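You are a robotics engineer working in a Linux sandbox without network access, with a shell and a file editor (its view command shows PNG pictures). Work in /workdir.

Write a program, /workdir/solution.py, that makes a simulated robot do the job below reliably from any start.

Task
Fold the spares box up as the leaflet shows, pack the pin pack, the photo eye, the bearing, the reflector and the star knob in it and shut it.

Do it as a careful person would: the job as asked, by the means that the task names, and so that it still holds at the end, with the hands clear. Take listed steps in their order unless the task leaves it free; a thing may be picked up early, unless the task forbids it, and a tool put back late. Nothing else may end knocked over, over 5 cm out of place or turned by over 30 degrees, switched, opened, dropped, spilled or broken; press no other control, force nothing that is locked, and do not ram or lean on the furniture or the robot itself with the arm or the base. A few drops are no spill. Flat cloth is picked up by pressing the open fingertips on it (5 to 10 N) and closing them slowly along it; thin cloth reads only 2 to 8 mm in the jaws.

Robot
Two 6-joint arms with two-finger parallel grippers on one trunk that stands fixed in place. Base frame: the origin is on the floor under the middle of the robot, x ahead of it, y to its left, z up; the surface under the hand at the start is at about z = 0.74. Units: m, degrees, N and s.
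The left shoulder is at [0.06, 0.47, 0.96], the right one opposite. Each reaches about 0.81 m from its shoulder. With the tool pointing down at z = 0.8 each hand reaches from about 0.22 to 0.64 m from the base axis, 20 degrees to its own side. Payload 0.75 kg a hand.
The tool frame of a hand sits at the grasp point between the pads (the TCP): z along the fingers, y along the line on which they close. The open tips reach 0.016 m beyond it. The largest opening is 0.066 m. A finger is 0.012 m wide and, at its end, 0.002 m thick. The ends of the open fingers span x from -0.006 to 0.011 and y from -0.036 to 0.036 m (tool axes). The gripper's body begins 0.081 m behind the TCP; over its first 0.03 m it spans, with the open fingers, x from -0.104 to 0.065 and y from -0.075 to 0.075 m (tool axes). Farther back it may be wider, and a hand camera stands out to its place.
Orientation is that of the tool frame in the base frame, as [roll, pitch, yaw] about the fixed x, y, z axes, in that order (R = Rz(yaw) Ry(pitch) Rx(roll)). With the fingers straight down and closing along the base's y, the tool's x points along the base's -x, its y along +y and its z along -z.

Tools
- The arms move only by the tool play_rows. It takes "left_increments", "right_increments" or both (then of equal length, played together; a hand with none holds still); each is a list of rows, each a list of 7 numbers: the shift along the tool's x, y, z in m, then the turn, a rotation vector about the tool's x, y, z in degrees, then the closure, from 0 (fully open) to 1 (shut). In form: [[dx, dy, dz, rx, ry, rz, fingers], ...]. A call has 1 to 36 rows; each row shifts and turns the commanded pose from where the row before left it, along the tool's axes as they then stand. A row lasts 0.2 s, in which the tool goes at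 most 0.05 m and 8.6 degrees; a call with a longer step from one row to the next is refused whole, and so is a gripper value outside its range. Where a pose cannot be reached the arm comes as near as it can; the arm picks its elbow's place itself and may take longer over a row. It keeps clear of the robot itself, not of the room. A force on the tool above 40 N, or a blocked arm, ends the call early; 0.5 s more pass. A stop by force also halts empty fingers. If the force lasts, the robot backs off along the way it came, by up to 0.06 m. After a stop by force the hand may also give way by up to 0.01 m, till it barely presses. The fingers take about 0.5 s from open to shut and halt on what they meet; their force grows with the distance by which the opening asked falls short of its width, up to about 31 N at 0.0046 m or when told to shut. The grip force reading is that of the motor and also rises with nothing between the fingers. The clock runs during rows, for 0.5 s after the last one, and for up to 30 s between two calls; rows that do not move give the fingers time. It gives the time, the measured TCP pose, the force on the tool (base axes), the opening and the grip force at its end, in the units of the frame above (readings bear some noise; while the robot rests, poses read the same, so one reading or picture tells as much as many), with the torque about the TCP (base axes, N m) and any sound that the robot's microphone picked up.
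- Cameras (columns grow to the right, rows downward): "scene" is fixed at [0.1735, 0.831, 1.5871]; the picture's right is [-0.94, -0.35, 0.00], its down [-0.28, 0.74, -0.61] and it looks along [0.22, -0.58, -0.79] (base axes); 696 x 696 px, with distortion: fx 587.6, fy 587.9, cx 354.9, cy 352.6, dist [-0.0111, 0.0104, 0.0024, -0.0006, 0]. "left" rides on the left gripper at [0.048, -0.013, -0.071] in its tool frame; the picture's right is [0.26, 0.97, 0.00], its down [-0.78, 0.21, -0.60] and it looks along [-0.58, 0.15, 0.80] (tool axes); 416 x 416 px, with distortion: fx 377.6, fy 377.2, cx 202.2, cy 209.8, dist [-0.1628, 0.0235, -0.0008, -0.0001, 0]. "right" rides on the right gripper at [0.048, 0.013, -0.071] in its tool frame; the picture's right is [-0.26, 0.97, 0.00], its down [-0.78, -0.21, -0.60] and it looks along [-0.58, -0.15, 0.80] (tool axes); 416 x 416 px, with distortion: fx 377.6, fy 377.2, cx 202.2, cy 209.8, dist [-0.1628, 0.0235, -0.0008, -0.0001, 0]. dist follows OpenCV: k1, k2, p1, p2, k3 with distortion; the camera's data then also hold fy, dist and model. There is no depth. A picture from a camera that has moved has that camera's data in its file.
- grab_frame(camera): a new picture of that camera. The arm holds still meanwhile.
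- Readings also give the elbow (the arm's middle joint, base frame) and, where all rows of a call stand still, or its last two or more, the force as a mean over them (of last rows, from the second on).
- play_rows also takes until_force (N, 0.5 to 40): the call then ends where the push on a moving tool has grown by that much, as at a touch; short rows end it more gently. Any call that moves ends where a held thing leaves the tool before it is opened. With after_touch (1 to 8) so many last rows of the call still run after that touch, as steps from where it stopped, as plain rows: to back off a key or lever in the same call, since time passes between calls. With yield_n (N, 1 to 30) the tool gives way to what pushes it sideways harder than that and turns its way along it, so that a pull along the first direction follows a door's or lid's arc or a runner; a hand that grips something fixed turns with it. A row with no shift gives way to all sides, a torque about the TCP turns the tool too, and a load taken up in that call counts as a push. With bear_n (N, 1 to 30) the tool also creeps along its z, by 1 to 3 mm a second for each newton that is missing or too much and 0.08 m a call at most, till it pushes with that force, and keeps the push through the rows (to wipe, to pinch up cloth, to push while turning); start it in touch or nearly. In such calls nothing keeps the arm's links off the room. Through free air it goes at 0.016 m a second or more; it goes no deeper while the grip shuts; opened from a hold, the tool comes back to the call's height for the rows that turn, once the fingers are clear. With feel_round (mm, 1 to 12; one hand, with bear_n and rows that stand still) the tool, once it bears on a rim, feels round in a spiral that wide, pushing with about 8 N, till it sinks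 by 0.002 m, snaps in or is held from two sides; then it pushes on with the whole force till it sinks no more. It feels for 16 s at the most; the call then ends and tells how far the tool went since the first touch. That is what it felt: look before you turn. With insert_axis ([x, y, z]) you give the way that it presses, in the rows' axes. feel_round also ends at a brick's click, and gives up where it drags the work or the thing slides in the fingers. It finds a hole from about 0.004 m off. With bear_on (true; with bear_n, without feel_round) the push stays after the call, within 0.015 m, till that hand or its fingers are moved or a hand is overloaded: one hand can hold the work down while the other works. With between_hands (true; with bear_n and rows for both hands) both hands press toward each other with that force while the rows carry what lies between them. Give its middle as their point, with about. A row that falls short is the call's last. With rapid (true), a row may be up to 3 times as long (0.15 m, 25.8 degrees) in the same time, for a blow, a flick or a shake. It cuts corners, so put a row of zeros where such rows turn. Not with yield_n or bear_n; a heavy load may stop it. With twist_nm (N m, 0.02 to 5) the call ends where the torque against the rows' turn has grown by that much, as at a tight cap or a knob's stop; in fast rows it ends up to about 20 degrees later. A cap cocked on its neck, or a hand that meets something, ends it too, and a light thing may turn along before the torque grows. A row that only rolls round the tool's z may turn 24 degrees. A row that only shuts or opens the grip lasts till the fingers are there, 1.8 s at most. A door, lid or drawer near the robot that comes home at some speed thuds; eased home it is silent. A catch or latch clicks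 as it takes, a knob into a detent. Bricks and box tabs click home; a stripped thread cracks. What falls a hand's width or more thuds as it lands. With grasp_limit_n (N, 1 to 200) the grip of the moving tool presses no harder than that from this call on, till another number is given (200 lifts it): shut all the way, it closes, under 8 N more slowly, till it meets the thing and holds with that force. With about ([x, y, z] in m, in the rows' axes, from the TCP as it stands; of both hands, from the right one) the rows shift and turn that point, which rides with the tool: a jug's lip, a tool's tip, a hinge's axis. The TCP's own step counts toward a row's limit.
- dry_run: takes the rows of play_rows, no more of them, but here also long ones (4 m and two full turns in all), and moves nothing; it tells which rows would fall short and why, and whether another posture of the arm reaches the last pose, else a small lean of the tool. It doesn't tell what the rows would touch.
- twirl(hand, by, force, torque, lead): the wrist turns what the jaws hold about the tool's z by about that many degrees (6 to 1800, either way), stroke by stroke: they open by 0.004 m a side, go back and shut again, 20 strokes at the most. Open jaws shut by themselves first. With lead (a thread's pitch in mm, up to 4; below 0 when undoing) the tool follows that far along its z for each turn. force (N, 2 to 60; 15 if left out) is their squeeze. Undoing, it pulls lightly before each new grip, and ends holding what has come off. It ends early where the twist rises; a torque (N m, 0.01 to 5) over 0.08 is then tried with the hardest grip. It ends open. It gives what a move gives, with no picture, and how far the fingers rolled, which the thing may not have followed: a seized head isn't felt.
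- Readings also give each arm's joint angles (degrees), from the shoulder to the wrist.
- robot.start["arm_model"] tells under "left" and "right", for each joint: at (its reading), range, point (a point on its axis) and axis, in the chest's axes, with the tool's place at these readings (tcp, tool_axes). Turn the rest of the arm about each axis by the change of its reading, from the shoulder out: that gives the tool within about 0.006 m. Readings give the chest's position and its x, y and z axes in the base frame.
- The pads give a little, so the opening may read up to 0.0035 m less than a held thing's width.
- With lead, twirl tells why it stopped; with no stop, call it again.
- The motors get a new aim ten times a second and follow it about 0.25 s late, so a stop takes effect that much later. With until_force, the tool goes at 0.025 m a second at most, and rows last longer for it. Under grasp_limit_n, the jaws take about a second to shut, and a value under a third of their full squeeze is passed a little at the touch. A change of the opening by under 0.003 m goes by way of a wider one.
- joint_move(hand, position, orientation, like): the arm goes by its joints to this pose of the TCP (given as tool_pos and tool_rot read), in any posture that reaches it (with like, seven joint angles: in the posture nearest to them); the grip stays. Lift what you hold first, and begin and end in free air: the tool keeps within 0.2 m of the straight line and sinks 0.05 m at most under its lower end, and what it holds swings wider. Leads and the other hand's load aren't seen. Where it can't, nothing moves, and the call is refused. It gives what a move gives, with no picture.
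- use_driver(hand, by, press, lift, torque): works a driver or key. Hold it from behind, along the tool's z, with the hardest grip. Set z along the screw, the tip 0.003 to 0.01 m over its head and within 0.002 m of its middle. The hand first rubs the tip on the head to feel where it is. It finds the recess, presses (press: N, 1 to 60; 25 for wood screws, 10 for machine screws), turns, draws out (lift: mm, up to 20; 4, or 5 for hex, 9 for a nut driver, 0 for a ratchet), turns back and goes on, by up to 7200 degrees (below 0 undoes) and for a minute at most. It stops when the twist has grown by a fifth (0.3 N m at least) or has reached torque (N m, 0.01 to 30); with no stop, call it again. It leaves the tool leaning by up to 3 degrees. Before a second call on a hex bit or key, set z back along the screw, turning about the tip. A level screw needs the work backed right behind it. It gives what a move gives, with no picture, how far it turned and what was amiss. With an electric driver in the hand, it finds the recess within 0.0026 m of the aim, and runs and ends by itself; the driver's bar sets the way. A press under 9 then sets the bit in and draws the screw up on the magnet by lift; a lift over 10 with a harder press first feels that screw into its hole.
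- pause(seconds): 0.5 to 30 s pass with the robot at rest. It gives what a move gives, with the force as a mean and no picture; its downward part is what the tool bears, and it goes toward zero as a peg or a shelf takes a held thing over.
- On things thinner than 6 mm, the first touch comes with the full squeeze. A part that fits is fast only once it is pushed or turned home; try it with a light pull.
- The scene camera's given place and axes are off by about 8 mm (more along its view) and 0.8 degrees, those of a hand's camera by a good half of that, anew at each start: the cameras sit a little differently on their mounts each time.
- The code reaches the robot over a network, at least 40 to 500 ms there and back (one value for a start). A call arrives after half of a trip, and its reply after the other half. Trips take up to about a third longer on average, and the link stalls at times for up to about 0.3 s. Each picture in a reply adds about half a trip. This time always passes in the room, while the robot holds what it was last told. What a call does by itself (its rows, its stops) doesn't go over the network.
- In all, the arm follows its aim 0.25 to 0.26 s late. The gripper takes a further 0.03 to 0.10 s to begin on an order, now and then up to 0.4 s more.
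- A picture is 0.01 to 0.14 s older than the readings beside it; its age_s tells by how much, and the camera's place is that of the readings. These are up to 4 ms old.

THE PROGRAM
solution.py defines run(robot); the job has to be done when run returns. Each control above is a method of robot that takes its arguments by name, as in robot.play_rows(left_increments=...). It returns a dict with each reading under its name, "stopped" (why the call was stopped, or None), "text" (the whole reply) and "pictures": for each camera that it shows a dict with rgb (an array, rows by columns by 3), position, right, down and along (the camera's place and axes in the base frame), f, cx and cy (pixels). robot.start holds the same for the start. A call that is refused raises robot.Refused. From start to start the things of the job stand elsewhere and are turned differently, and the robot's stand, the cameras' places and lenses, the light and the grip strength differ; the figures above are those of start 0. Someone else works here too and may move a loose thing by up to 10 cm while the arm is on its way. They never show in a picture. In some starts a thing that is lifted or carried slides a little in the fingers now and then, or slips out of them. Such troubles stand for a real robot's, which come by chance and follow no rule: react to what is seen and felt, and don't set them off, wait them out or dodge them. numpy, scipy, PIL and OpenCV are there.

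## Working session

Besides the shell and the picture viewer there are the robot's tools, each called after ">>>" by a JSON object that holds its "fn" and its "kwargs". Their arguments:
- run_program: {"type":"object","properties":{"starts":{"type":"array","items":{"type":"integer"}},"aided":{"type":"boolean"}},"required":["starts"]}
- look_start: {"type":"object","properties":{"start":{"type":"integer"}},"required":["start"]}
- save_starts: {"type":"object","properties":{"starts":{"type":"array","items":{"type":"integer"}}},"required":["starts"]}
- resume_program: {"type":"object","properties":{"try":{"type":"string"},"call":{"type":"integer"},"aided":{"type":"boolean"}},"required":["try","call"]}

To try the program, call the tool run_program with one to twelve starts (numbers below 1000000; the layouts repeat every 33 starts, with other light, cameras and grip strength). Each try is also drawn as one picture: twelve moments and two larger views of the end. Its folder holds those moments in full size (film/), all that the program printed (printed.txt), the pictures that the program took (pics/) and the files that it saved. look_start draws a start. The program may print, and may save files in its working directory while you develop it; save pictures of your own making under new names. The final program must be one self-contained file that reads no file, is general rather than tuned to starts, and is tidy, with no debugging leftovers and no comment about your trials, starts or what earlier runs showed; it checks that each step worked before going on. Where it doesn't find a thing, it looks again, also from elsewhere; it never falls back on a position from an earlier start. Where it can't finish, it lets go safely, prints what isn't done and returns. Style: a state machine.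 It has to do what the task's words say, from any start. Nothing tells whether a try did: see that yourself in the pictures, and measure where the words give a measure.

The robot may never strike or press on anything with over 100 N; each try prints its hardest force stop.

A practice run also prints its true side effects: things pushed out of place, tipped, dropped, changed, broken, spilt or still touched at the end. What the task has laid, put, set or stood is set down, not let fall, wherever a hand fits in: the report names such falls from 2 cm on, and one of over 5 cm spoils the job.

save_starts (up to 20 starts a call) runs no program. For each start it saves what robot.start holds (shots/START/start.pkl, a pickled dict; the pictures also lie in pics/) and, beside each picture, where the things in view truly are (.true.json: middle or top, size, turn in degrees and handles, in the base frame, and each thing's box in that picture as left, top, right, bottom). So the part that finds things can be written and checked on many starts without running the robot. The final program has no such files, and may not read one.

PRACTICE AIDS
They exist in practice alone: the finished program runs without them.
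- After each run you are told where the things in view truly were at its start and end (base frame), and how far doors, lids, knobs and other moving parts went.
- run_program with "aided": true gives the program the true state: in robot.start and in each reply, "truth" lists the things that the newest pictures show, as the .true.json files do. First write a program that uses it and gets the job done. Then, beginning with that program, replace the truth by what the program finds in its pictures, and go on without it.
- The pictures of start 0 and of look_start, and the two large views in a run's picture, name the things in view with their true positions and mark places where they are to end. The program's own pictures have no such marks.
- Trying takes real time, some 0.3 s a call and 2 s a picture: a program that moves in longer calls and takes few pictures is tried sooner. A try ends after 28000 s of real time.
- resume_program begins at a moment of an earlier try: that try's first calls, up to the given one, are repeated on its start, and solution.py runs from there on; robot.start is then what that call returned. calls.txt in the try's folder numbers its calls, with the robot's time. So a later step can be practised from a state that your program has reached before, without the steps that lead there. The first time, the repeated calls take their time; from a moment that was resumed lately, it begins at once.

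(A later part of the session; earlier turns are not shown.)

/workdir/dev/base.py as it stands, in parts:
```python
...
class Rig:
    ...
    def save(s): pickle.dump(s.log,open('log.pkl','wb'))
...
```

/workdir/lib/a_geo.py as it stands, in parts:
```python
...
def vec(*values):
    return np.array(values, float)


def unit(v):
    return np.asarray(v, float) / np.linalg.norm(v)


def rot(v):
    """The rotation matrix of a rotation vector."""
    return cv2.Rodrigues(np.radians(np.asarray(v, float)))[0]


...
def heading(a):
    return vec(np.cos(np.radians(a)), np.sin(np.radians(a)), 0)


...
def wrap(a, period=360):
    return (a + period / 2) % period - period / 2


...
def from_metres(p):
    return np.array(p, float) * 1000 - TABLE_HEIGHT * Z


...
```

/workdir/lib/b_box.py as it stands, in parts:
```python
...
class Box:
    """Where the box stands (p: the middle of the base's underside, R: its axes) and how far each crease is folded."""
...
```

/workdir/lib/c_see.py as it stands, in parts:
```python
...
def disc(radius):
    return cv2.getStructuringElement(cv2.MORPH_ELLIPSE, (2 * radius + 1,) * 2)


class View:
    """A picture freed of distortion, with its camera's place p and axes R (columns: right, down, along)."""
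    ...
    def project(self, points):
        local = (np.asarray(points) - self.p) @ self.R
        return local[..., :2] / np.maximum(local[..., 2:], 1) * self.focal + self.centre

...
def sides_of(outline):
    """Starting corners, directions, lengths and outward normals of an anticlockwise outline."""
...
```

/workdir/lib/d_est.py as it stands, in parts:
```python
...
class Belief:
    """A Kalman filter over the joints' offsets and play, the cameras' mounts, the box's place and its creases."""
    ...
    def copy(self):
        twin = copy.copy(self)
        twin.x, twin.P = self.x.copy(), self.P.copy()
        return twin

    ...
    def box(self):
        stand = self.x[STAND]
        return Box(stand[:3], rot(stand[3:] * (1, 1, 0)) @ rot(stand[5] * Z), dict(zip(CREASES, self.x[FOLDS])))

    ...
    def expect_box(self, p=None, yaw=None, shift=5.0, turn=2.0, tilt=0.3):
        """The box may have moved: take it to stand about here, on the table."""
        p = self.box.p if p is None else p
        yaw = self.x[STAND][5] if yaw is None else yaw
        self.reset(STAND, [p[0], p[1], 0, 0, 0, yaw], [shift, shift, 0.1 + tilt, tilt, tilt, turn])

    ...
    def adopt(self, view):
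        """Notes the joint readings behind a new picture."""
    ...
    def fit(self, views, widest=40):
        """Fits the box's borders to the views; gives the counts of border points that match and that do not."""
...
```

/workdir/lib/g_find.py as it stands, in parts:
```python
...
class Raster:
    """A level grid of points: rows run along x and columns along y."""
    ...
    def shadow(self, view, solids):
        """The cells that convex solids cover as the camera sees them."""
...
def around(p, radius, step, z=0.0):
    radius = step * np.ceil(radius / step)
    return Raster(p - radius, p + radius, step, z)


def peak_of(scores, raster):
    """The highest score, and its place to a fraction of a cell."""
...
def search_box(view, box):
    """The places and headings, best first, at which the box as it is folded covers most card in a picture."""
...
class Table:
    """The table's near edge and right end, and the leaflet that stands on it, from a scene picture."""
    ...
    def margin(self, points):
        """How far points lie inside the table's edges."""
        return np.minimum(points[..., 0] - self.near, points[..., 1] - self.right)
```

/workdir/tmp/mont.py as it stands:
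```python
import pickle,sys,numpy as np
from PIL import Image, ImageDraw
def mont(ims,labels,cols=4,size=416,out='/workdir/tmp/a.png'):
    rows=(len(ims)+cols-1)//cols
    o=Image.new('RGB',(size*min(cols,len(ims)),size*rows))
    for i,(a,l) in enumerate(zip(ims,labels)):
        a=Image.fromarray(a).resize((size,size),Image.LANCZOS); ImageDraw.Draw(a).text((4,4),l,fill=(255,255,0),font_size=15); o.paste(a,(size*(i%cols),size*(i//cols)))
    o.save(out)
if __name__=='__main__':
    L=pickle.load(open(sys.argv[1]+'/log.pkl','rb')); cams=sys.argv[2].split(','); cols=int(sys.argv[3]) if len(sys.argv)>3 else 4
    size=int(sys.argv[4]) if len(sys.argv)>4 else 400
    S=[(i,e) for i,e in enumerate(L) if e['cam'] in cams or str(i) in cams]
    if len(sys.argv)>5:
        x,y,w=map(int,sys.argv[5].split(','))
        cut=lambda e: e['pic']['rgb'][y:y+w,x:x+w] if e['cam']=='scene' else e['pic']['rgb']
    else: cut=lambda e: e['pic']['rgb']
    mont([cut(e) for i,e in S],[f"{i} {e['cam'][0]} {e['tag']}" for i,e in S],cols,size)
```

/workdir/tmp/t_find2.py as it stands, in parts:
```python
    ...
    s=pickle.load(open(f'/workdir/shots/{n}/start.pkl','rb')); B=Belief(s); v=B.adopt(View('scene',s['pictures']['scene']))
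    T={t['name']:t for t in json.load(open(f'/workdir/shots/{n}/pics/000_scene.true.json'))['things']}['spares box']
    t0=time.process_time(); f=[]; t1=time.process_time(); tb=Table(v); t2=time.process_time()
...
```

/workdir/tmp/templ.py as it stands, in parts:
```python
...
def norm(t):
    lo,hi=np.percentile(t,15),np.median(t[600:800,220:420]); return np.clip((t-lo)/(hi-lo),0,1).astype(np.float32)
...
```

```bash
cd /workdir && cat runs/040_start31/printed.txt runs/040_start5/printed.txt | cut -c1-170; cat runs/058_start31/printed.txt | cut -c1-200
```

```text
cal left [336.2 248.7 107.8] True (207, 13) [-0.6 -0.2  0.   2.6 -0.6  1.1] [ 6.1 -2.  -3.4]
cal left [329.  168.8 109. ] True (216, 42) [-0.7 -0.2  0.1  2.7 -0.9  1. ] [ 6.5 -2.2 -3.4]
cal left [412.7 272.1 109.2] True (193, 66) [-0.7 -0.2  0.3  2.7 -1.3  1.1] [ 6.3 -2.4 -3.3]
side+ 0 r-3.4 o64.4 f16 F23 |7/28 -11.5 f0 F22 -> 7 [402, 272]
  MSG#36 stopped in row 24 (left hand): the force on the tool passed its limit at 40 N (the readings are from after the stop); the commanded pose is now the measured one
side+ 7 r-1.0 o63.6 f10 F23 |31/68 -18.5 f6 F1 -> 21 [384, 273]
side+ 21 r-1.0 o64.0 f12 F20 |78/87 -10.0 f4 F19 -> 39 [369, 275]
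side+ 39 r-1.0 |135/135 -2.3 f0 F24 -> 73 [365, 276]
side+ 73 flat 142 o28/27 f4 F20 -> 85 [361, 278]
side- 0 r-6.6 o60.8 f16 F21 |27/27 -1.4 f16 F31 -> 10 [361, 277]
side- 10 r-1.0 o60.8 f10 F17 |69/69 -2.6 f10 F34 -> 34 [361, 277]
side- 34 r-1.0 |133/135 -2.3 f0 F30 -> 70 [361, 276]
  MSG#131 stopped in row 23 (left hand): the held thing left the tool; the commanded pose is now the measured one
side- 70 flat 135 o29/26 f0 F4 -> 79 [370, 276]
flap 0 r-1.9 o61.6 f16 F26 |28/27 -2.1 f15 F28 -> 11 [369, 275]
flap 11 r-1.0 o63.2 f10 F23 |102/86 -7.4 f2 F17 -> 50 [369, 275]
flap 50 flat 167 o15/17 f0 F22 -> 100 [369, 273]
wing+ 0 r-2.3 o63.6 f16 F24 |28/28 -1.9 f15 F24 -> 11 [362, 273]
wing+ 11 r-0.6 o64.4 f11 F20 |81/90 -16.8 f8 F22 -> 39 [353, 272]
wing+ 39 r-1.0 |137/135 -3.3 f0 F24 -> 74 [349, 271]
wing+ 74 flat 168 o17/18 f0 F18 -> 100 [344, 270]
wing- 1 r-6.6 o60.4 f14 F16 |26/28 -4.5 f9 F15 -> 10 [344, 271]
  MSG#267 stopped in row 2 (left hand): the held thing left the tool; the commanded pose is now the measured one
wing- 10 r-1.0 o60.8 f9 F22 |84/83 -2.1 f10 F33 -> 49 [348, 270]
wing- 49 flat 165 o16/17 f0 F24 -> 99 [351, 269]
CHECK creased at call 283
cal left [319.7 234.4 107.5] True (172, 12) [-0.   0.3 -0.  -1.1  0.6  0.2] [-4.5  1.5  1.1]
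cal left [307.9 154.2 108.8] True (194, 27) [-0.3  0.4 -0.4 -0.6  1.2 -0.4] [-4.6  0.5  1.6]
cal left [398.4 253.3 108.9] True (204, 47) [-0.2  0.5 -0.4 -0.7  1.2  0. ] [-4.6  0.9  1.9]
side+ 0 r-1.5 o59.8 f14 F22 |0/26 -9.0 f0 F25 -> 0 [387, 252]
side+ 0 r-1.9 o61.0 f14 F23 |8/27 -11.8 f0 F24 -> 8 [381, 255]
side+ 8 r-1.0 o61.4 f10 F26 |57/67 -8.6 f6 F20 -> 28 [373, 257]
  MSG#70 stopped in row 21 (left hand): the force on the tool passed its limit at 40 N (the readings are from after the stop); the commanded pose is now the measured one
side+ 28 r-1.0 o61.0 f10 F26 |86/96 -0.8 f0 F1 -> 46 [354, 266]
side+ 46 r-1.0 |133/135 -2.4 f0 F23 -> 71 [350, 269]
side+ 71 flat 136 o26/27 f0 F18 -> 79 [341, 273]
  MSG#102 left hand out of reach, approached as far as the arm can: row 3 (row 3: the arm would meet the robot's body; short by 0.005 m and 0.0 degrees)
  MSG#104 left hand out of reach, approached as far as the arm can: row 1 (row 1: the arm would meet the robot's body; short by 0.011 m and 0.0 degrees)
  MSG#105 left hand out of reach, approached as far as the arm can: row 2 (row 2: the arm would meet the robot's body; short by 0.004 m and 0.0 degrees)
  MSG#106 left hand out of reach, approached as far as the arm can: row 1 (row 1: the arm would meet the robot's body; short by 0.012 m and 1.0 degrees)
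  MSG#107 left hand out of reach, approached as far as the arm can: row 1 (row 1: the arm would meet the robot's body; short by 0.006 m and 0.0 degrees)
  MSG#108 left hand out of reach, approached as far as the arm can: row 1 (row 1: the arm would meet the robot's body; short by 0.009 m and 1.0 degrees)
  MSG#109 left hand out of reach, approached as far as the arm can: row 1 (row 1: the arm would meet the robot's body; short by 0.008 m and 1.0 degrees)
  MSG#110 left hand out of reach, approached as far as the arm can: row 1 (row 1: the arm would meet the robot's body; short by 0.008 m and 1.0 degrees)
  MSG#111 left hand out of reach, approached as far as the arm can: row 1 (row 1: the arm would meet the robot's body; short by 0.008 m and 1.0 degrees)
  MSG#112 left hand out of reach, approached as far as the arm can: row 1 (row 1: the arm would meet the robot's body; short by 0.008 m and 2.0 degrees)
  MSG#121 left hand out of reach, approached as far as the arm can: row 4 (row 4: the arm would meet the robot's body; short by 0.004 m and 4.0 degrees)
side- 0 r2.3 o51.7 f0 F2 |0/26 -8.9 f0 F18 -> 0 [343, 273]
  MSG#128 left hand out of reach, approached as far as the arm can: row 1 (row 1: the arm would meet the robot's body; short by 0.012 m and 1.0 degrees)
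  MSG#129 left hand out of reach, approached as far as the arm can: row 2 (row 2: the arm would meet the robot's body; short by 0.003 m and 0.0 degrees)
  MSG#130 left hand out of reach, approached as far as the arm can: row 1 (row 1: the arm would meet the robot's body; short by 0.008 m and 1.0 degrees)
  MSG#131 left hand out of reach, approached as far as the arm can: row 1 (row 1: the arm would meet the robot's body; short by 0.006 m and 1.0 degrees)
  MSG#132 left hand out of reach, approached as far as the arm can: row 1 (row 1: the arm would meet the robot's body; short by 0.006 m and 1.0 degrees)
  MSG#133 left hand out of reach, approached as far as the arm can: row 1 (row 1: the arm would meet the robot's body; short by 0.006 m and 1.0 degrees)
  MSG#134 left hand out of reach, approached as far as the arm can: row 1 (row 1: the arm would meet the robot's body; short by 0.006 m and 2.0 degrees)
  MSG#145 left hand out of reach, approached as far as the arm can: row 4 (row 4: the arm would meet the robot's body; short by 0.004 m and 4.0 degrees)
side- 0 r2.3 o52.0 f0 F5 |0/26 -8.4 f0 F18 -> 0 [344, 272]
  MSG#152 left hand out of reach, approached as far as the arm can: row 1 (row 1: the arm would meet the robot's body; short by 0.007 m and 0.0 degrees)
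  MSG#153 left hand out of reach, approached as far as the arm can: row 2 (row 2: the arm would meet the robot's body; short by 0.003 m and 0.0 degrees)
  MSG#154 left hand out of reach, approached as far as the arm can: row 1 (row 1: the arm would meet the robot's body; short by 0.007 m and 0.0 degrees)
  MSG#155 left hand out of reach, approached as far as the arm can: row 1 (row 1: the arm would meet the robot's body; short by 0.008 m and 1.0 degrees)
  MSG#156 left hand out of reach, approached as far as the arm can: row 1 (row 1: the arm would meet the robot's body; short by 0.008 m and 1.0 degrees)
  MSG#157 left hand out of reach, approached as far as the arm can: row 1 (row 1: the arm would meet the robot's body; short by 0.008 m and 1.0 degrees)
  MSG#158 left hand out of reach, approached as far as the arm can: row 1 (row 1: the arm would meet the robot's body; short by 0.008 m and 1.0 degrees)
  MSG#159 left hand out of reach, approached as far as the arm can: row 1 (row 1: the arm would meet the robot's body; short by 0.008 m and 2.0 degrees)
  MSG#169 left hand out of reach, approached as far as the arm can: row 4 (row 4: the arm would meet the robot's body; short by 0.005 m and 4.0 degrees)
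side- 0 r2.3 o52.0 f0 F5 |0/26 -8.7 f0 F18 -> 0 [345, 272]
  MSG#176 left hand out of reach, approached as far as the arm can: row 1 (row 1: the arm would meet the robot's body; short by 0.009 m and 1.0 degrees)
  MSG#177 left hand out of reach, approached as far as the arm can: row 2 (row 2: the arm would meet the robot's body; short by 0.003 m and 0.0 degrees)
  MSG#178 left hand out of reach, approached as far as the arm can: row 1 (row 1: the arm would meet the robot's body; short by 0.007 m and 1.0 degrees)
  MSG#179 left hand out of reach, approached as far as the arm can: row 1 (row 1: the arm would meet the robot's body; short by 0.009 m and 1.0 degrees)
  MSG#180 left hand out of reach, approached as far as the arm can: row 1 (row 1: the arm would meet the robot's body; short by 0.008 m and 1.0 degrees)
  MSG#181 left hand out of reach, approached as far as the arm can: row 1 (row 1: the arm would meet the robot's body; short by 0.007 m and 1.0 degrees)
  MSG#182 left hand out of reach, approached as far as the arm can: row 1 (row 1: the arm would meet the robot's body; short by 0.008 m and 2.0 degrees)
  MSG#193 left hand out of reach, approached as far as the arm can: row 4 (row 4: the arm would meet the robot's body; short by 0.004 m and 4.0 degrees)
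side- 0 r2.3 o51.5 f0 F6 |0/26 -8.9 f0 F18 -> 0 [346, 272]
  MSG#200 left hand out of reach, approached as far as the arm can: row 1 (row 1: the arm would meet the robot's body; short by 0.009 m and 1.0 degrees)
  MSG#201 left hand out of reach, approached as far as the arm can: row 3 (row 3: the arm would meet the robot's body; short by 0.003 m and 0.0 degrees)
  MSG#202 left hand out of reach, approached as far as the arm can: row 1 (row 1: the arm would meet the robot's body; short by 0.008 m and 1.0 degrees)
  MSG#203 left hand out of reach, approached as far as the arm can: row 1 (row 1: the arm would meet the robot's body; short by 0.009 m and 1.0 degrees)
  MSG#204 left hand out of reach, approached as far as the arm can: row 1 (row 1: the arm would meet the robot's body; short by 0.009 m and 1.0 degrees)
  MSG#205 left hand out of reach, approached as far as the arm can: row 1 (row 1: the arm would meet the robot's body; short by 0.009 m and 1.0 degrees)
  MSG#217 left hand out of reach, approached as far as the arm can: row 4 (row 4: the arm would meet the robot's body; short by 0.004 m and 4.0 degrees)
side- 0 r2.3 o52.0 f0 F5 |0/26 -8.7 f0 F20 -> 0 [347, 271]
  MSG#224 left hand out of reach, approached as far as the arm can: row 1 (row 1: the arm would meet the robot's body; short by 0.008 m and 1.0 degrees)
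  MSG#225 left hand out of reach, approached as far as the arm can: row 2 (row 2: the arm would meet the robot's body; short by 0.003 m and 0.0 degrees)
  MSG#226 left hand out of reach, approached as far as the arm can: row 1 (row 1: the arm would meet the robot's body; short by 0.008 m and 1.0 degrees)
  MSG#241 left hand out of reach, approached as far as the arm can: row 4 (row 4: the arm would meet the robot's body; short by 0.004 m and 3.0 degrees)
side- 0 r2.3 o52.2 f0 F6 |0/26 -8.4 f0 F18 -> 0 [349, 271]
  MSG#248 left hand out of reach, approached as far as the arm can: row 1 (row 1: the arm would meet the robot's body; short by 0.006 m and 0.0 degrees)
side- 0 r2.3 o51.3 f0 F5 |0/26 -7.5 f0 F8 -> 0 [349, 271]
flap 0 r-2.3 o63.7 f15 F23 |28/28 -1.8 f12 F24 -> 11 [344, 262]
flap 11 r-1.0 o62.3 f9 F22 |100/84 -10.1 f0 F20 -> 46 [340, 254]
flap 46 r-1.0 |140/135 -3.7 f0 F26 -> 75 [340, 253]
flap 75 flat 168 o17/19 f0 F19 -> 100 [337, 251]
wing+ 0 r-1.2 o61.6 f15 F22 |30/28 -2.3 f14 F22 -> 10 [329, 252]
wing+ 10 r-1.0 o61.4 f9 F23 |78/84 -9.0 f6 F19 -> 38 [321, 251]
wing+ 38 r-1.0 |135/135 -3.0 f0 F31 -> 73 [316, 250]
wing+ 73 flat 168 o17/18 f0 F14 -> 101 [311, 250]
wing- 1 r-1.9 o62.1 f15 F22 |28/28 -1.6 f13 F31 -> 11 [311, 250]
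  MSG#407 stopped in row 2 (left hand): the held thing left the tool; the commanded pose is now the measured one
wing- 11 r-0.6 o62.6 f10 F19 |90/86 -2.6 f8 F26 -> 54 [317, 248]
wing- 54 flat 164 o17/18 f0 F20 -> 97 [322, 247]
CHECK creased at call 423
#620 opened: [366, 11, 741] y0 t0 inner=99.0 top=79.9 front ear+=89.6 side+=90.6 flap=36.3 side-=91.2 back ear+=91.0 back ear-=101.5
#626 lid lifted: [365, 11, 741] y0 t0 flap=38.1 inner=99.0 top=80.0 front ear+=89.6 side+=90.6 side-=91.2 lid=12.6 back ear+=90.9 back ear-=101.5 | l p[ -0.2 202.2 169.4] o2.0 f28 F[-6  6 -2]
#628 let go: [365, 11, 741] y0 t0 inner=99.0 top=80.0 front ear+=89.6 side+=90.5 flap=39.6 side-=91.2 back ear+=90.9 back ear-=101.5 back=12.9
CHECK lifted at call 629
#632 under: [365, 11, 741] y0 t0 flap=43.7 inner=99.0 top=80.0 front ear+=89.6 side+=90.5 side-=91.2 wing+=100.1 back ear+=90.9 | l p[  0.1 248.1  12.2] o0.0 f22 F[-3  1 -2]
#634 up: [365, 11, 741] y0 t0 lid=13.2 inner=99.0 back=90.6 side+=90.5 wing-=98.7 side-=91.2 flap=43.8 | l p[ 0.9 68.7 93.2] o0.0 f22 F[-5  8  3]
#637 back: [365, 11, 741] y0 t0 inner=99.0 side+=90.5 side-=91.2 flap=43.8 back=42.9 lid=2.0 wing-=98.7
CHECK raised at call 641
pin pack 28 [-46.1   3.4  14. ] 90.0
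reflector 35 [ 5.8 33.2 11. ] 90.0
bearing 39 [40.8 36.4 11. ] -38.0
photo eye 29 [ -9.1 -25.3  13. ] 90.0
star knob 38 [ 40.4 -22.3  15. ] -88.0
#686 packed: [375, 9, 741] y-1 t0 top=80.0 front=89.5 inner=99.0 front ear+=89.6 side-=91.0 side+=88.6
CHECK packed at call 687
```

```bash
cd /workdir && cat > tmp/pc.py <<'E'
exec(open('/workdir/tmp/ld.py').read())
import json
PN=('pin pack','photo eye','bearing','reflector','star knob')
rows={k:[] for k in PN}
for n in range(40):
    s=pickle.load(open(f'/workdir/shots/{n}/start.pkl','rb'))
    for cam in ('left','right'):
        v=View(cam,s['pictures'][cam])
        for t in json.load(open(f'/workdir/shots/{n}/pics/000_{cam}.true.json'))['things']:
            if t['name'] in PN and 'box' in t:
                b=t['box']
                if min(b)<3 or max(b)>412: continue
                c=from_metres(t['centre']); c[2]=t['size'][2]*1000
                uv=v.project(c); raw=s['pictures'][cam]
                el=-unit(c-v.p)[2]
                rows[t['name']].append((np.linalg.norm(c-v.p)/el**2,n,cam,b,raw['rgb']))
ims=[]
for k in PN:
    r=[]
    for d,n,cam,b,rgb in sorted(rows[k],key=lambda e:e[0])[:7]:
        cx,cy=(b[0]+b[2])/2,(b[1]+b[3])/2; w=int(max(b[2]-b[0],b[3]-b[1])*1.3)
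        r.append(cv2.resize(cv2.getRectSubPix(np.ascontiguousarray(rgb),(w,w),(cx,cy)),(200,200),interpolation=cv2.INTER_CUBIC))
    r+=[np.zeros((200,200,3),np.uint8)]*(7-len(r)); ims.append(np.hstack(r))
Image.fromarray(np.vstack(ims)).save('/workdir/tmp/a.png')
E
python tmp/pc.py
```

```text
(no output)
```

View /workdir/tmp/a.png

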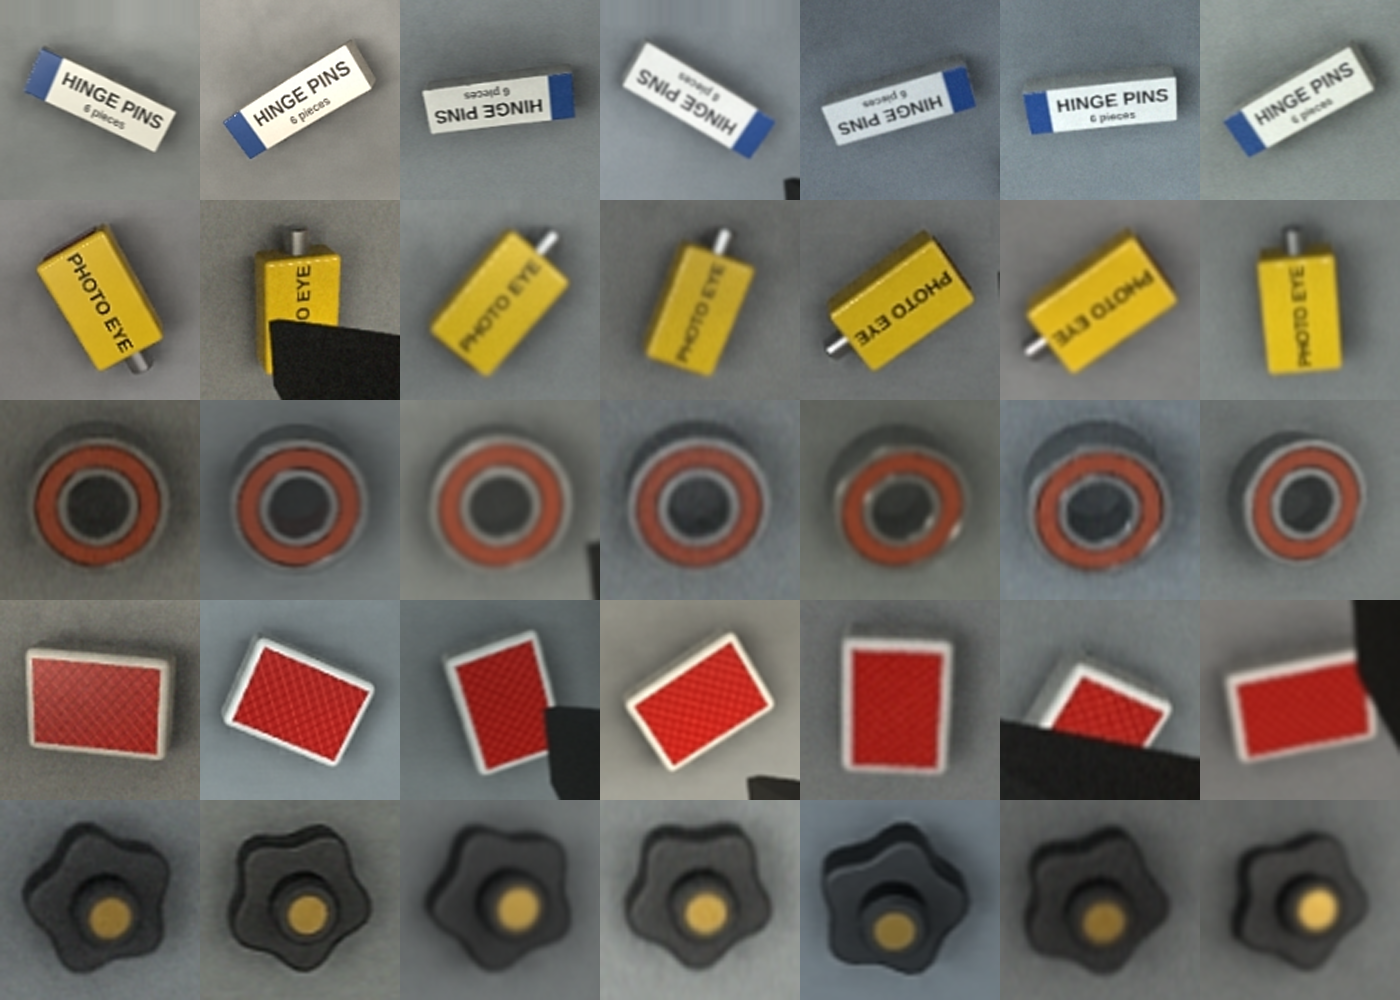

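```bash
cd /workdir && cat > lib/h_parts.py <<'E'


# ---------------------------------------------------------------- the spare parts

WHITE, PRINT, BLUE, YELLOW, RED = (215, 215, 210), (165, 165, 162), (45, 80, 160), (205, 170, 25), (185, 30, 30)
ORANGE, STEEL, BLACK, BRASS = (175, 75, 55), (125, 125, 125), (55, 55, 55), (200, 160, 75)


def oblong(first, last, width):
    return np.array([(first, -width / 2, 0), (last, -width / 2, 0), (last, width / 2, 0), (first, width / 2, 0)], float)


def circle(diameter):
    return np.array([diameter / 2 * heading(a) for a in range(0, 360, 15)])


def traits(rgb):
    """Brightness, redness and yellowness, in a measure that the strength of the light only shifts."""
    red, green, blue = np.moveaxis(np.log(np.asarray(rgb, np.float32) + 20), -1, 0)
    return np.stack([(red + green + blue) / 3, red - green, 0.6 * (green - blue)], -1)


class Part:
    """A part: its outline, its looks (layers of outline, foot, top and colour), how it is gripped and where it goes.

    It is gripped across its own y axis. period is the turn after which it looks the same, 0 for a round part.
    """

    def __init__(self, name, outline, height, period, width, level, berth, layers):
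        self.name, self.outline, self.height, self.period = name, outline, height, period
        self.width, self.level, self.berth, self.layers = width, level, berth, layers
        self.p, self.yaw, self.packed = None, 0.0, False

    def points(self, p=None, yaw=None):
        """Points round the part's top."""
        p, yaw = (self.p, self.yaw) if p is None else (p, yaw)
        ring = np.concatenate([corner + np.arange(0, length, 12)[:, None] * along
                               for corner, along, length, _ in zip(*sides_of(self.outline[:, :2]))])
        return p + np.c_[ring, np.full(len(ring), self.height)] @ rot(yaw * Z).T

    def sketch(self, view, p, yaw, window, ground):
        """How the part would look on a raster, and the cells that it and a margin round it cover."""
        picture = np.zeros(window.points.shape, np.float32) + ground
        covered = np.zeros(window.points.shape[:2], np.float32)
        for outline, foot, top, colour in self.layers:
            flat = p + outline @ rot(yaw * Z).T
            for solid, shade in ((np.r_[flat + foot * Z, flat + top * Z], 0.62), (flat + top * Z, 1.0)):
                cells = window.shadow(view, [solid])
                picture[cells > 0] = shade * vec(*colour)
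                covered = np.maximum(covered, cells)
        return cv2.GaussianBlur(picture, (0, 0), 0.8), cv2.dilate(covered, disc(int(7 / window.step)))

    def match(self, view, p, reach, step, yaws, allowed=None):
        """The likeness (up to 1), place and heading of the best match within reach of p."""
        level = p[2] + self.layers[-1][2]
        area, window = around(p, reach, step, level), around(p, np.abs(self.outline).max() + 22, step, level)
        rim = len(window.points) // 2 * step
        whole = Raster(area.low - rim, area.points[-1, -1, :2] + rim, step, level)
        picture = whole.of(view, view.soft)
        seen = picture.any(2)
        if seen.sum() < 100:
            return 0.0, p, self.yaw
        picture[~seen] = ground = np.median(picture[seen], 0)
        picture = traits(picture) - traits(ground)
        energy, open_cells = (picture ** 2).sum(2), 1 if allowed is None else allowed(area.points)
        found = []
        for yaw in yaws:
            sketch, mask = self.sketch(view, p, yaw, window, ground)
            sketch = traits(sketch)
            sketch = (sketch - sketch[mask > 0].mean(0)) * mask[..., None]
            sums = [cv2.matchTemplate(image, mask, cv2.TM_CCORR) for image in (energy, *cv2.split(picture))]
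            spread = np.maximum(sums[0] - sum(s ** 2 for s in sums[1:]) / mask.sum(), 0.35 * (sketch ** 2).sum())
            likeness = cv2.matchTemplate(picture, sketch, cv2.TM_CCORR) / np.sqrt(spread * (sketch ** 2).sum())
            found.append((*peak_of(likeness * open_cells, area), yaw))
        likeness, place, yaw = max(found, key=lambda f: f[0])
        return likeness, place + p[2] * Z, yaw

    def find(self, view, p, reach, allowed=None):
        """A coarse search, then a fine one."""
        _, p, yaw = self.match(view, p, reach, 2.5, np.arange(0, max(self.period, 1), 15), allowed)
        return self.match(view, p, 6, 1.0, yaw + np.arange(-10, 11, 2) if self.period else [0.0])


def spare_parts():
    """The parts, in the order in which they are packed. Berths are in the box's axes, with each part along its y."""
    return [
        Part('pin pack', oblong(-45, 45, 28), 22, 360, 28, 6, (-48, 0),
             [(oblong(-45, 45, 28), 0, 22, WHITE), (oblong(-28, 41, 12), 22, 22, PRINT), (oblong(-45, -32, 28), 22, 22, BLUE)]),
        Part('photo eye', oblong(-35, 35, 30), 20, 180, 30, 6, (-6, -22), [(oblong(-23, 23, 30), 0, 20, YELLOW)]),
        Part('bearing', circle(40), 17, 0, 40, 5, (41, -30),
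             [(circle(40), 0, 17, STEEL), (circle(35), 17, 17, ORANGE), (circle(23), 17, 17, STEEL), (circle(17), 17, 17, BLACK)]),
        Part('reflector', oblong(-25, 25, 36), 16, 180, 36, 5, (43, 27),
             [(oblong(-25, 25, 36), 0, 15, WHITE), (oblong(-22, 22, 30), 16, 16, RED)]),
        Part('star knob', circle(40), 24, 0, 18, 14, (-4, 37),
             [(circle(37), 0, 11, BLACK), (circle(18), 11, 24, BLACK), (circle(11), 24, 24, BRASS)]),
    ]
E
cat > tmp/t_parts.py <<'E'
exec(open('/workdir/tmp/ld.py').read())
import json
for n in range(0,40):
    s=pickle.load(open(f'/workdir/shots/{n}/start.pkl','rb')); B=Belief(s); v=B.adopt(View('scene',s['pictures']['scene']))
    TT={t['name']:t for t in json.load(open(f'/workdir/shots/{n}/pics/000_scene.true.json'))['things']}; T=TT['spares box']
    f=search_box(v,Box(vec(400,280,0),np.eye(3))); c=B.copy(); c.expect_box(f[0][1],f[0][2],10,3); c.fit([v]); d=c.box.p-from_metres(T['centre'])
    tb=Table(v); t0=time.process_time(); out=''
    for part in spare_parts():
        sc,p,yaw=part.find(v,vec(440,0,0),400,lambda P:(tb.margin(P)>0)&(P[...,0]<680)&(P[...,1]<300))
        t=TT.get(part.name)
        if t is None: out+=f' | {sc:.2f} ---'; continue
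        e=np.linalg.norm((p-d-from_metres(t['centre']))[:2])
        out+=f" | {sc:.2f} {e:3.0f} {wrap(yaw-t['yaw'],180) if part.period else 0:3.0f}{' ' if 'box' in t else 'h'}{'*' if e>25 else ' '}"
    print(f'{n:2}',out,f'{time.process_time()-t0:.1f}')
E
python tmp/t_parts.py
```

```text
 0  | 0.57  99  23h* | 0.79  11  -2   | 0.47   9   0   | 0.27 262  -5h* | 0.89   6   0   1.9
 1  | 0.79   5   1   | 0.75  10  -2   | 0.76   4   0   | 0.87   4  -2   | 0.89   2   0   1.7
 2  | 0.53 337 -77 * | 0.81   7  -3   | 0.80   1   0   | 0.83   1   0   | 0.89   4   0   1.7
 3  | 0.85   2   0   | 0.80   3  -1   | 0.74   3   0   | 0.89   2  -1   | 0.90   2   0   1.7
 4  | 0.49 141  -8 * | 0.78   8   1   | 0.80   5   0   | 0.88   6   4   | 0.89   5   0   1.6
 5  | 0.85   3  -1   | 0.36  17  64   | 0.37 --- | 0.78   3   1   | 0.45 237   0 * 1.7
 6  | 0.83   1   1   | 0.86   6   1   | 0.59   1   0   | 0.82   1  -3   | 0.60 227   0h* 1.8
 7  | 0.69 364  25 * | 0.78  12  -1   | 0.78   5   0   | 0.90   5  -1   | 0.89   7   0   1.6
 8  | 0.58 349 -61 * | 0.79   5   1   | 0.32   1   0   | 0.40   1   4   | 0.42 419   0 * 1.8
 9  | 0.83   2  -2   | 0.83   8   0   | 0.39 168   0h* | 0.79   4  -4   | 0.89   3   0   1.8
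10  | 0.77   3  -1   | 0.83   6   0   | 0.78   5   0   | 0.93   5   2   | 0.88   8   0   1.7
11  | 0.88   1   0   | 0.21 259 -75h* | 0.82   2   0   | 0.87   3   1   | 0.85   4   0   1.8
12  | 0.82   3   0   | 0.79   6   1   | 0.65   1   0   | 0.89   3  -1   | 0.90   2   0   1.7
13  | 0.75  11   3   | 0.74   8   0   | 0.71   8   0   | 0.91   9   0   | 0.86   9   0   1.8
14  | 0.84   0   1   | 0.84   6   2   | 0.71   1   0   | 0.92   2   1   | 0.89   3   0   1.8
15  | 0.84   3  -1   | 0.80  10   1   | 0.83   2   0   | 0.93   2  -1   | 0.90   2   0   1.7
16  | 0.69   8   0   | 0.72   5   1   | 0.80   8   0   | 0.92   4  -3   | 0.91   9   0   1.8
17  | 0.84   1   1   | 0.72   4 -21   | 0.74   1   0   | 0.92   1   1   | 0.52 203   0h* 1.8
18  | 0.79   2   1   | 0.82   6  -1   | 0.75   1   0   | 0.85   2   0   | 0.89   3   0   1.7
19  | 0.71   4  -1   | 0.81   5   3   | 0.72   4   0   | 0.89   2   1   | 0.89   2   0   1.8
20  | 0.74   3   2   | 0.73   4  -2   | 0.71   3   0   | 0.89   3  -1   | 0.07 214   0 * 1.8
21  | 0.75   7   1   | 0.79  11   2   | 0.58 304   0 * | 0.88  10  -1   | 0.91   6   0   1.7
22  | 0.73   4   0   | 0.77   7  -2   | 0.77   1   0   | 0.88   4   0   | 0.90   2   0   1.8
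23  | 0.74   4   1   | 0.37 265  62 * | 0.82   6   0   | 0.68   4   0   | 0.90   3   0   1.7
24  | 0.78   8   1   | 0.76  13   1   | 0.82  11   0   | 0.89   6   0   | 0.90   5   0   1.8
25  | 0.79   1   0   | 0.81   5   2   | 0.68   0   0   | 0.88   3  -2   | 0.87   6   0   1.9
26  | 0.76   5   2   | 0.75   5  -3   | 0.75   3   0   | 0.90   3   1   | 0.89   4   0   1.7
27  | 0.77   1  -1   | 0.82   5   0   | 0.77   2   0   | 0.87   3  -2   | 0.89   3   0   1.9
28  | 0.78   2  -1   | 0.35 483  57 * | 0.43 223   0 * | 0.92   2   0   | 0.88   2   0   1.8
29  | 0.67   4   1   | 0.43  20 -65   | 0.84   1   0   | 0.89   4   2   | 0.90   4   0   1.8
30  | 0.78   4   0   | 0.80   2   1   | 0.72   6   0   | 0.87   5  -1   | 0.90   4   0   1.8
31  | 0.80   2   2   | 0.80   6  -1   | 0.71   1   0   | 0.90   3   4   | 0.85   3   0   1.7
32  | 0.82   2   1   | 0.77   3  -3   | 0.73   5   0   | 0.76   5   1   | 0.89   4   0   1.7
33  | 0.81   1   0   | 0.83   6  -2   | 0.90   1   0   | 0.91   0   0   | 0.91   3   0   1.8
34  | 0.89   2  -1   | 0.78   6   0   | 0.40 161   0 * | 0.95   2   0   | 0.90   3   0   1.7
35  | 0.60 301  33 * | 0.29  63  11h* | 0.85   1   0   | 0.84   1   2   | 0.90   3   0   1.8
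36  | 0.73   3   0   | 0.32  19 -84   | 0.40 223   0 * | 0.90   3   2   | 0.87   3   0   1.8
37  | 0.85   4   2   | 0.83   7   1   | 0.80   4   0   | 0.93   4   0   | 0.90   4   0   1.7
38  | 0.78   6   1   | 0.78   5   2   | 0.85   4   0   | 0.89   7   1   | 0.90   6   0   1.9
39  | 0.88   3  -1   | 0.84   7  -1   | 0.26  94   0 * | 0.44   5   1   | 0.34 169   0 * 1.8
```

```bash
cd /workdir && python - <<'E'
s=open('lib/h_parts.py').read()
s=s.replace("""            found.append((*peak_of(likeness * open_cells, area), yaw))
""","""            tinted = cv2.erode((np.abs(drawn - self.tint).sum(2) < 60).astype(np.float32), disc(int(1.5 / step)))
            likeness *= np.clip(cv2.matchTemplate(tint, tinted, cv2.TM_CCORR) / max(tinted.sum(), 1) / 0.4, 0, 1)
            found.append((*peak_of(likeness * open_cells, area), yaw))
""").replace("""            sketch, mask = self.sketch(view, p, yaw, window, ground)
            sketch = traits(sketch)
""","""            drawn, mask = self.sketch(view, p, yaw, window, ground)
            sketch = traits(cv2.GaussianBlur(drawn, (0, 0), 0.8))
""").replace("return cv2.GaussianBlur(picture, (0, 0), 0.8), cv2.dilate","return picture, cv2.dilate").replace("""        found = []
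        for yaw in yaws:
            drawn""","""        hue = (traits(self.tint) - traits(ground)) * np.float32((1, 0, 0) if self.tint == BLACK else (0, 1, 1))
        tint = picture @ (hue / (hue @ hue))
        found = []
        for yaw in yaws:
            drawn""").replace("width, level, berth, layers):","width, level, berth, tint, layers):").replace("self.width, self.level, self.berth, self.layers = width, level, berth, layers","self.width, self.level, self.berth, self.tint, self.layers = width, level, berth, tint, layers")
s=s.replace("(-48, 0),","(-48, 0), BLUE,").replace("(-6, -22),","(-6, -22), YELLOW,").replace("(41, -30),","(41, -30), ORANGE,").replace("(43, 27),","(43, 27), RED,").replace("(-4, 37),","(-4, 37), BLACK,")
open('lib/h_parts.py','w').write(s)
E
python tmp/t_parts.py | grep '\*'
```

```text
 0  | 0.03 265  83h* | 0.79  11  -2   | 0.14   9   0   | 0.05 261  -9h* | 0.89   6   0   2.0
 2  | 0.01 437  40 * | 0.81   7  -3   | 0.80   1   0   | 0.83   1   0   | 0.89   4   0   2.0
 4  | 0.10 141  -8 * | 0.78   8   1   | 0.79   5   0   | 0.88   6   4   | 0.89   5   0   1.9
 5  | 0.85   3  -1   | 0.36  18  57   | 0.37 --- | 0.78   3   1   | 0.00 226   0 * 2.0
 6  | 0.83   1   1   | 0.86   6   1   | 0.59   1   0   | 0.82   1  -3   | 0.60 227   0h* 1.9
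 8  | 0.53   6 -14   | 0.79   5   1   | 0.12  88   0 * | 0.16   1   2   | 0.00 414   0 * 2.0
 9  | 0.83   2  -2   | 0.83   8   0   | 0.39 168   0h* | 0.79   4  -4   | 0.89   3   0   1.8
11  | 0.88   1   0   | 0.03 375 -60h* | 0.82   2   0   | 0.87   3   1   | 0.85   4   0   2.0
17  | 0.84   1   1   | 0.72   4 -21   | 0.74   1   0   | 0.92   1   1   | 0.52 203   0h* 2.1
20  | 0.74   3   2   | 0.73   4  -2   | 0.72   3   0   | 0.89   3  -1   | -0.00 206   0 * 2.2
21  | 0.75   7   1   | 0.79  11   2   | 0.40 131   0 * | 0.88  10  -1   | 0.91   6   0   2.3
28  | 0.78   2  -1   | 0.15 483  57 * | 0.43 223   0 * | 0.92   2   0   | 0.88   2   0   2.2
34  | 0.89   2  -1   | 0.78   6   0   | 0.40 161   0 * | 0.95   2   0   | 0.90   3   0   2.0
35  | 0.26  71 -42 * | 0.03 398  73h* | 0.85   1   0   | 0.84   1   2   | 0.90   3   0   2.0
36  | 0.73   3   0   | 0.32  19 -84   | 0.40 223   0 * | 0.90   3   2   | 0.87   3   0   2.1
39  | 0.88   3  -1   | 0.84   7  -1   | 0.24  94   0 * | 0.18   5  -1   | 0.34 169   0 * 1.9
```

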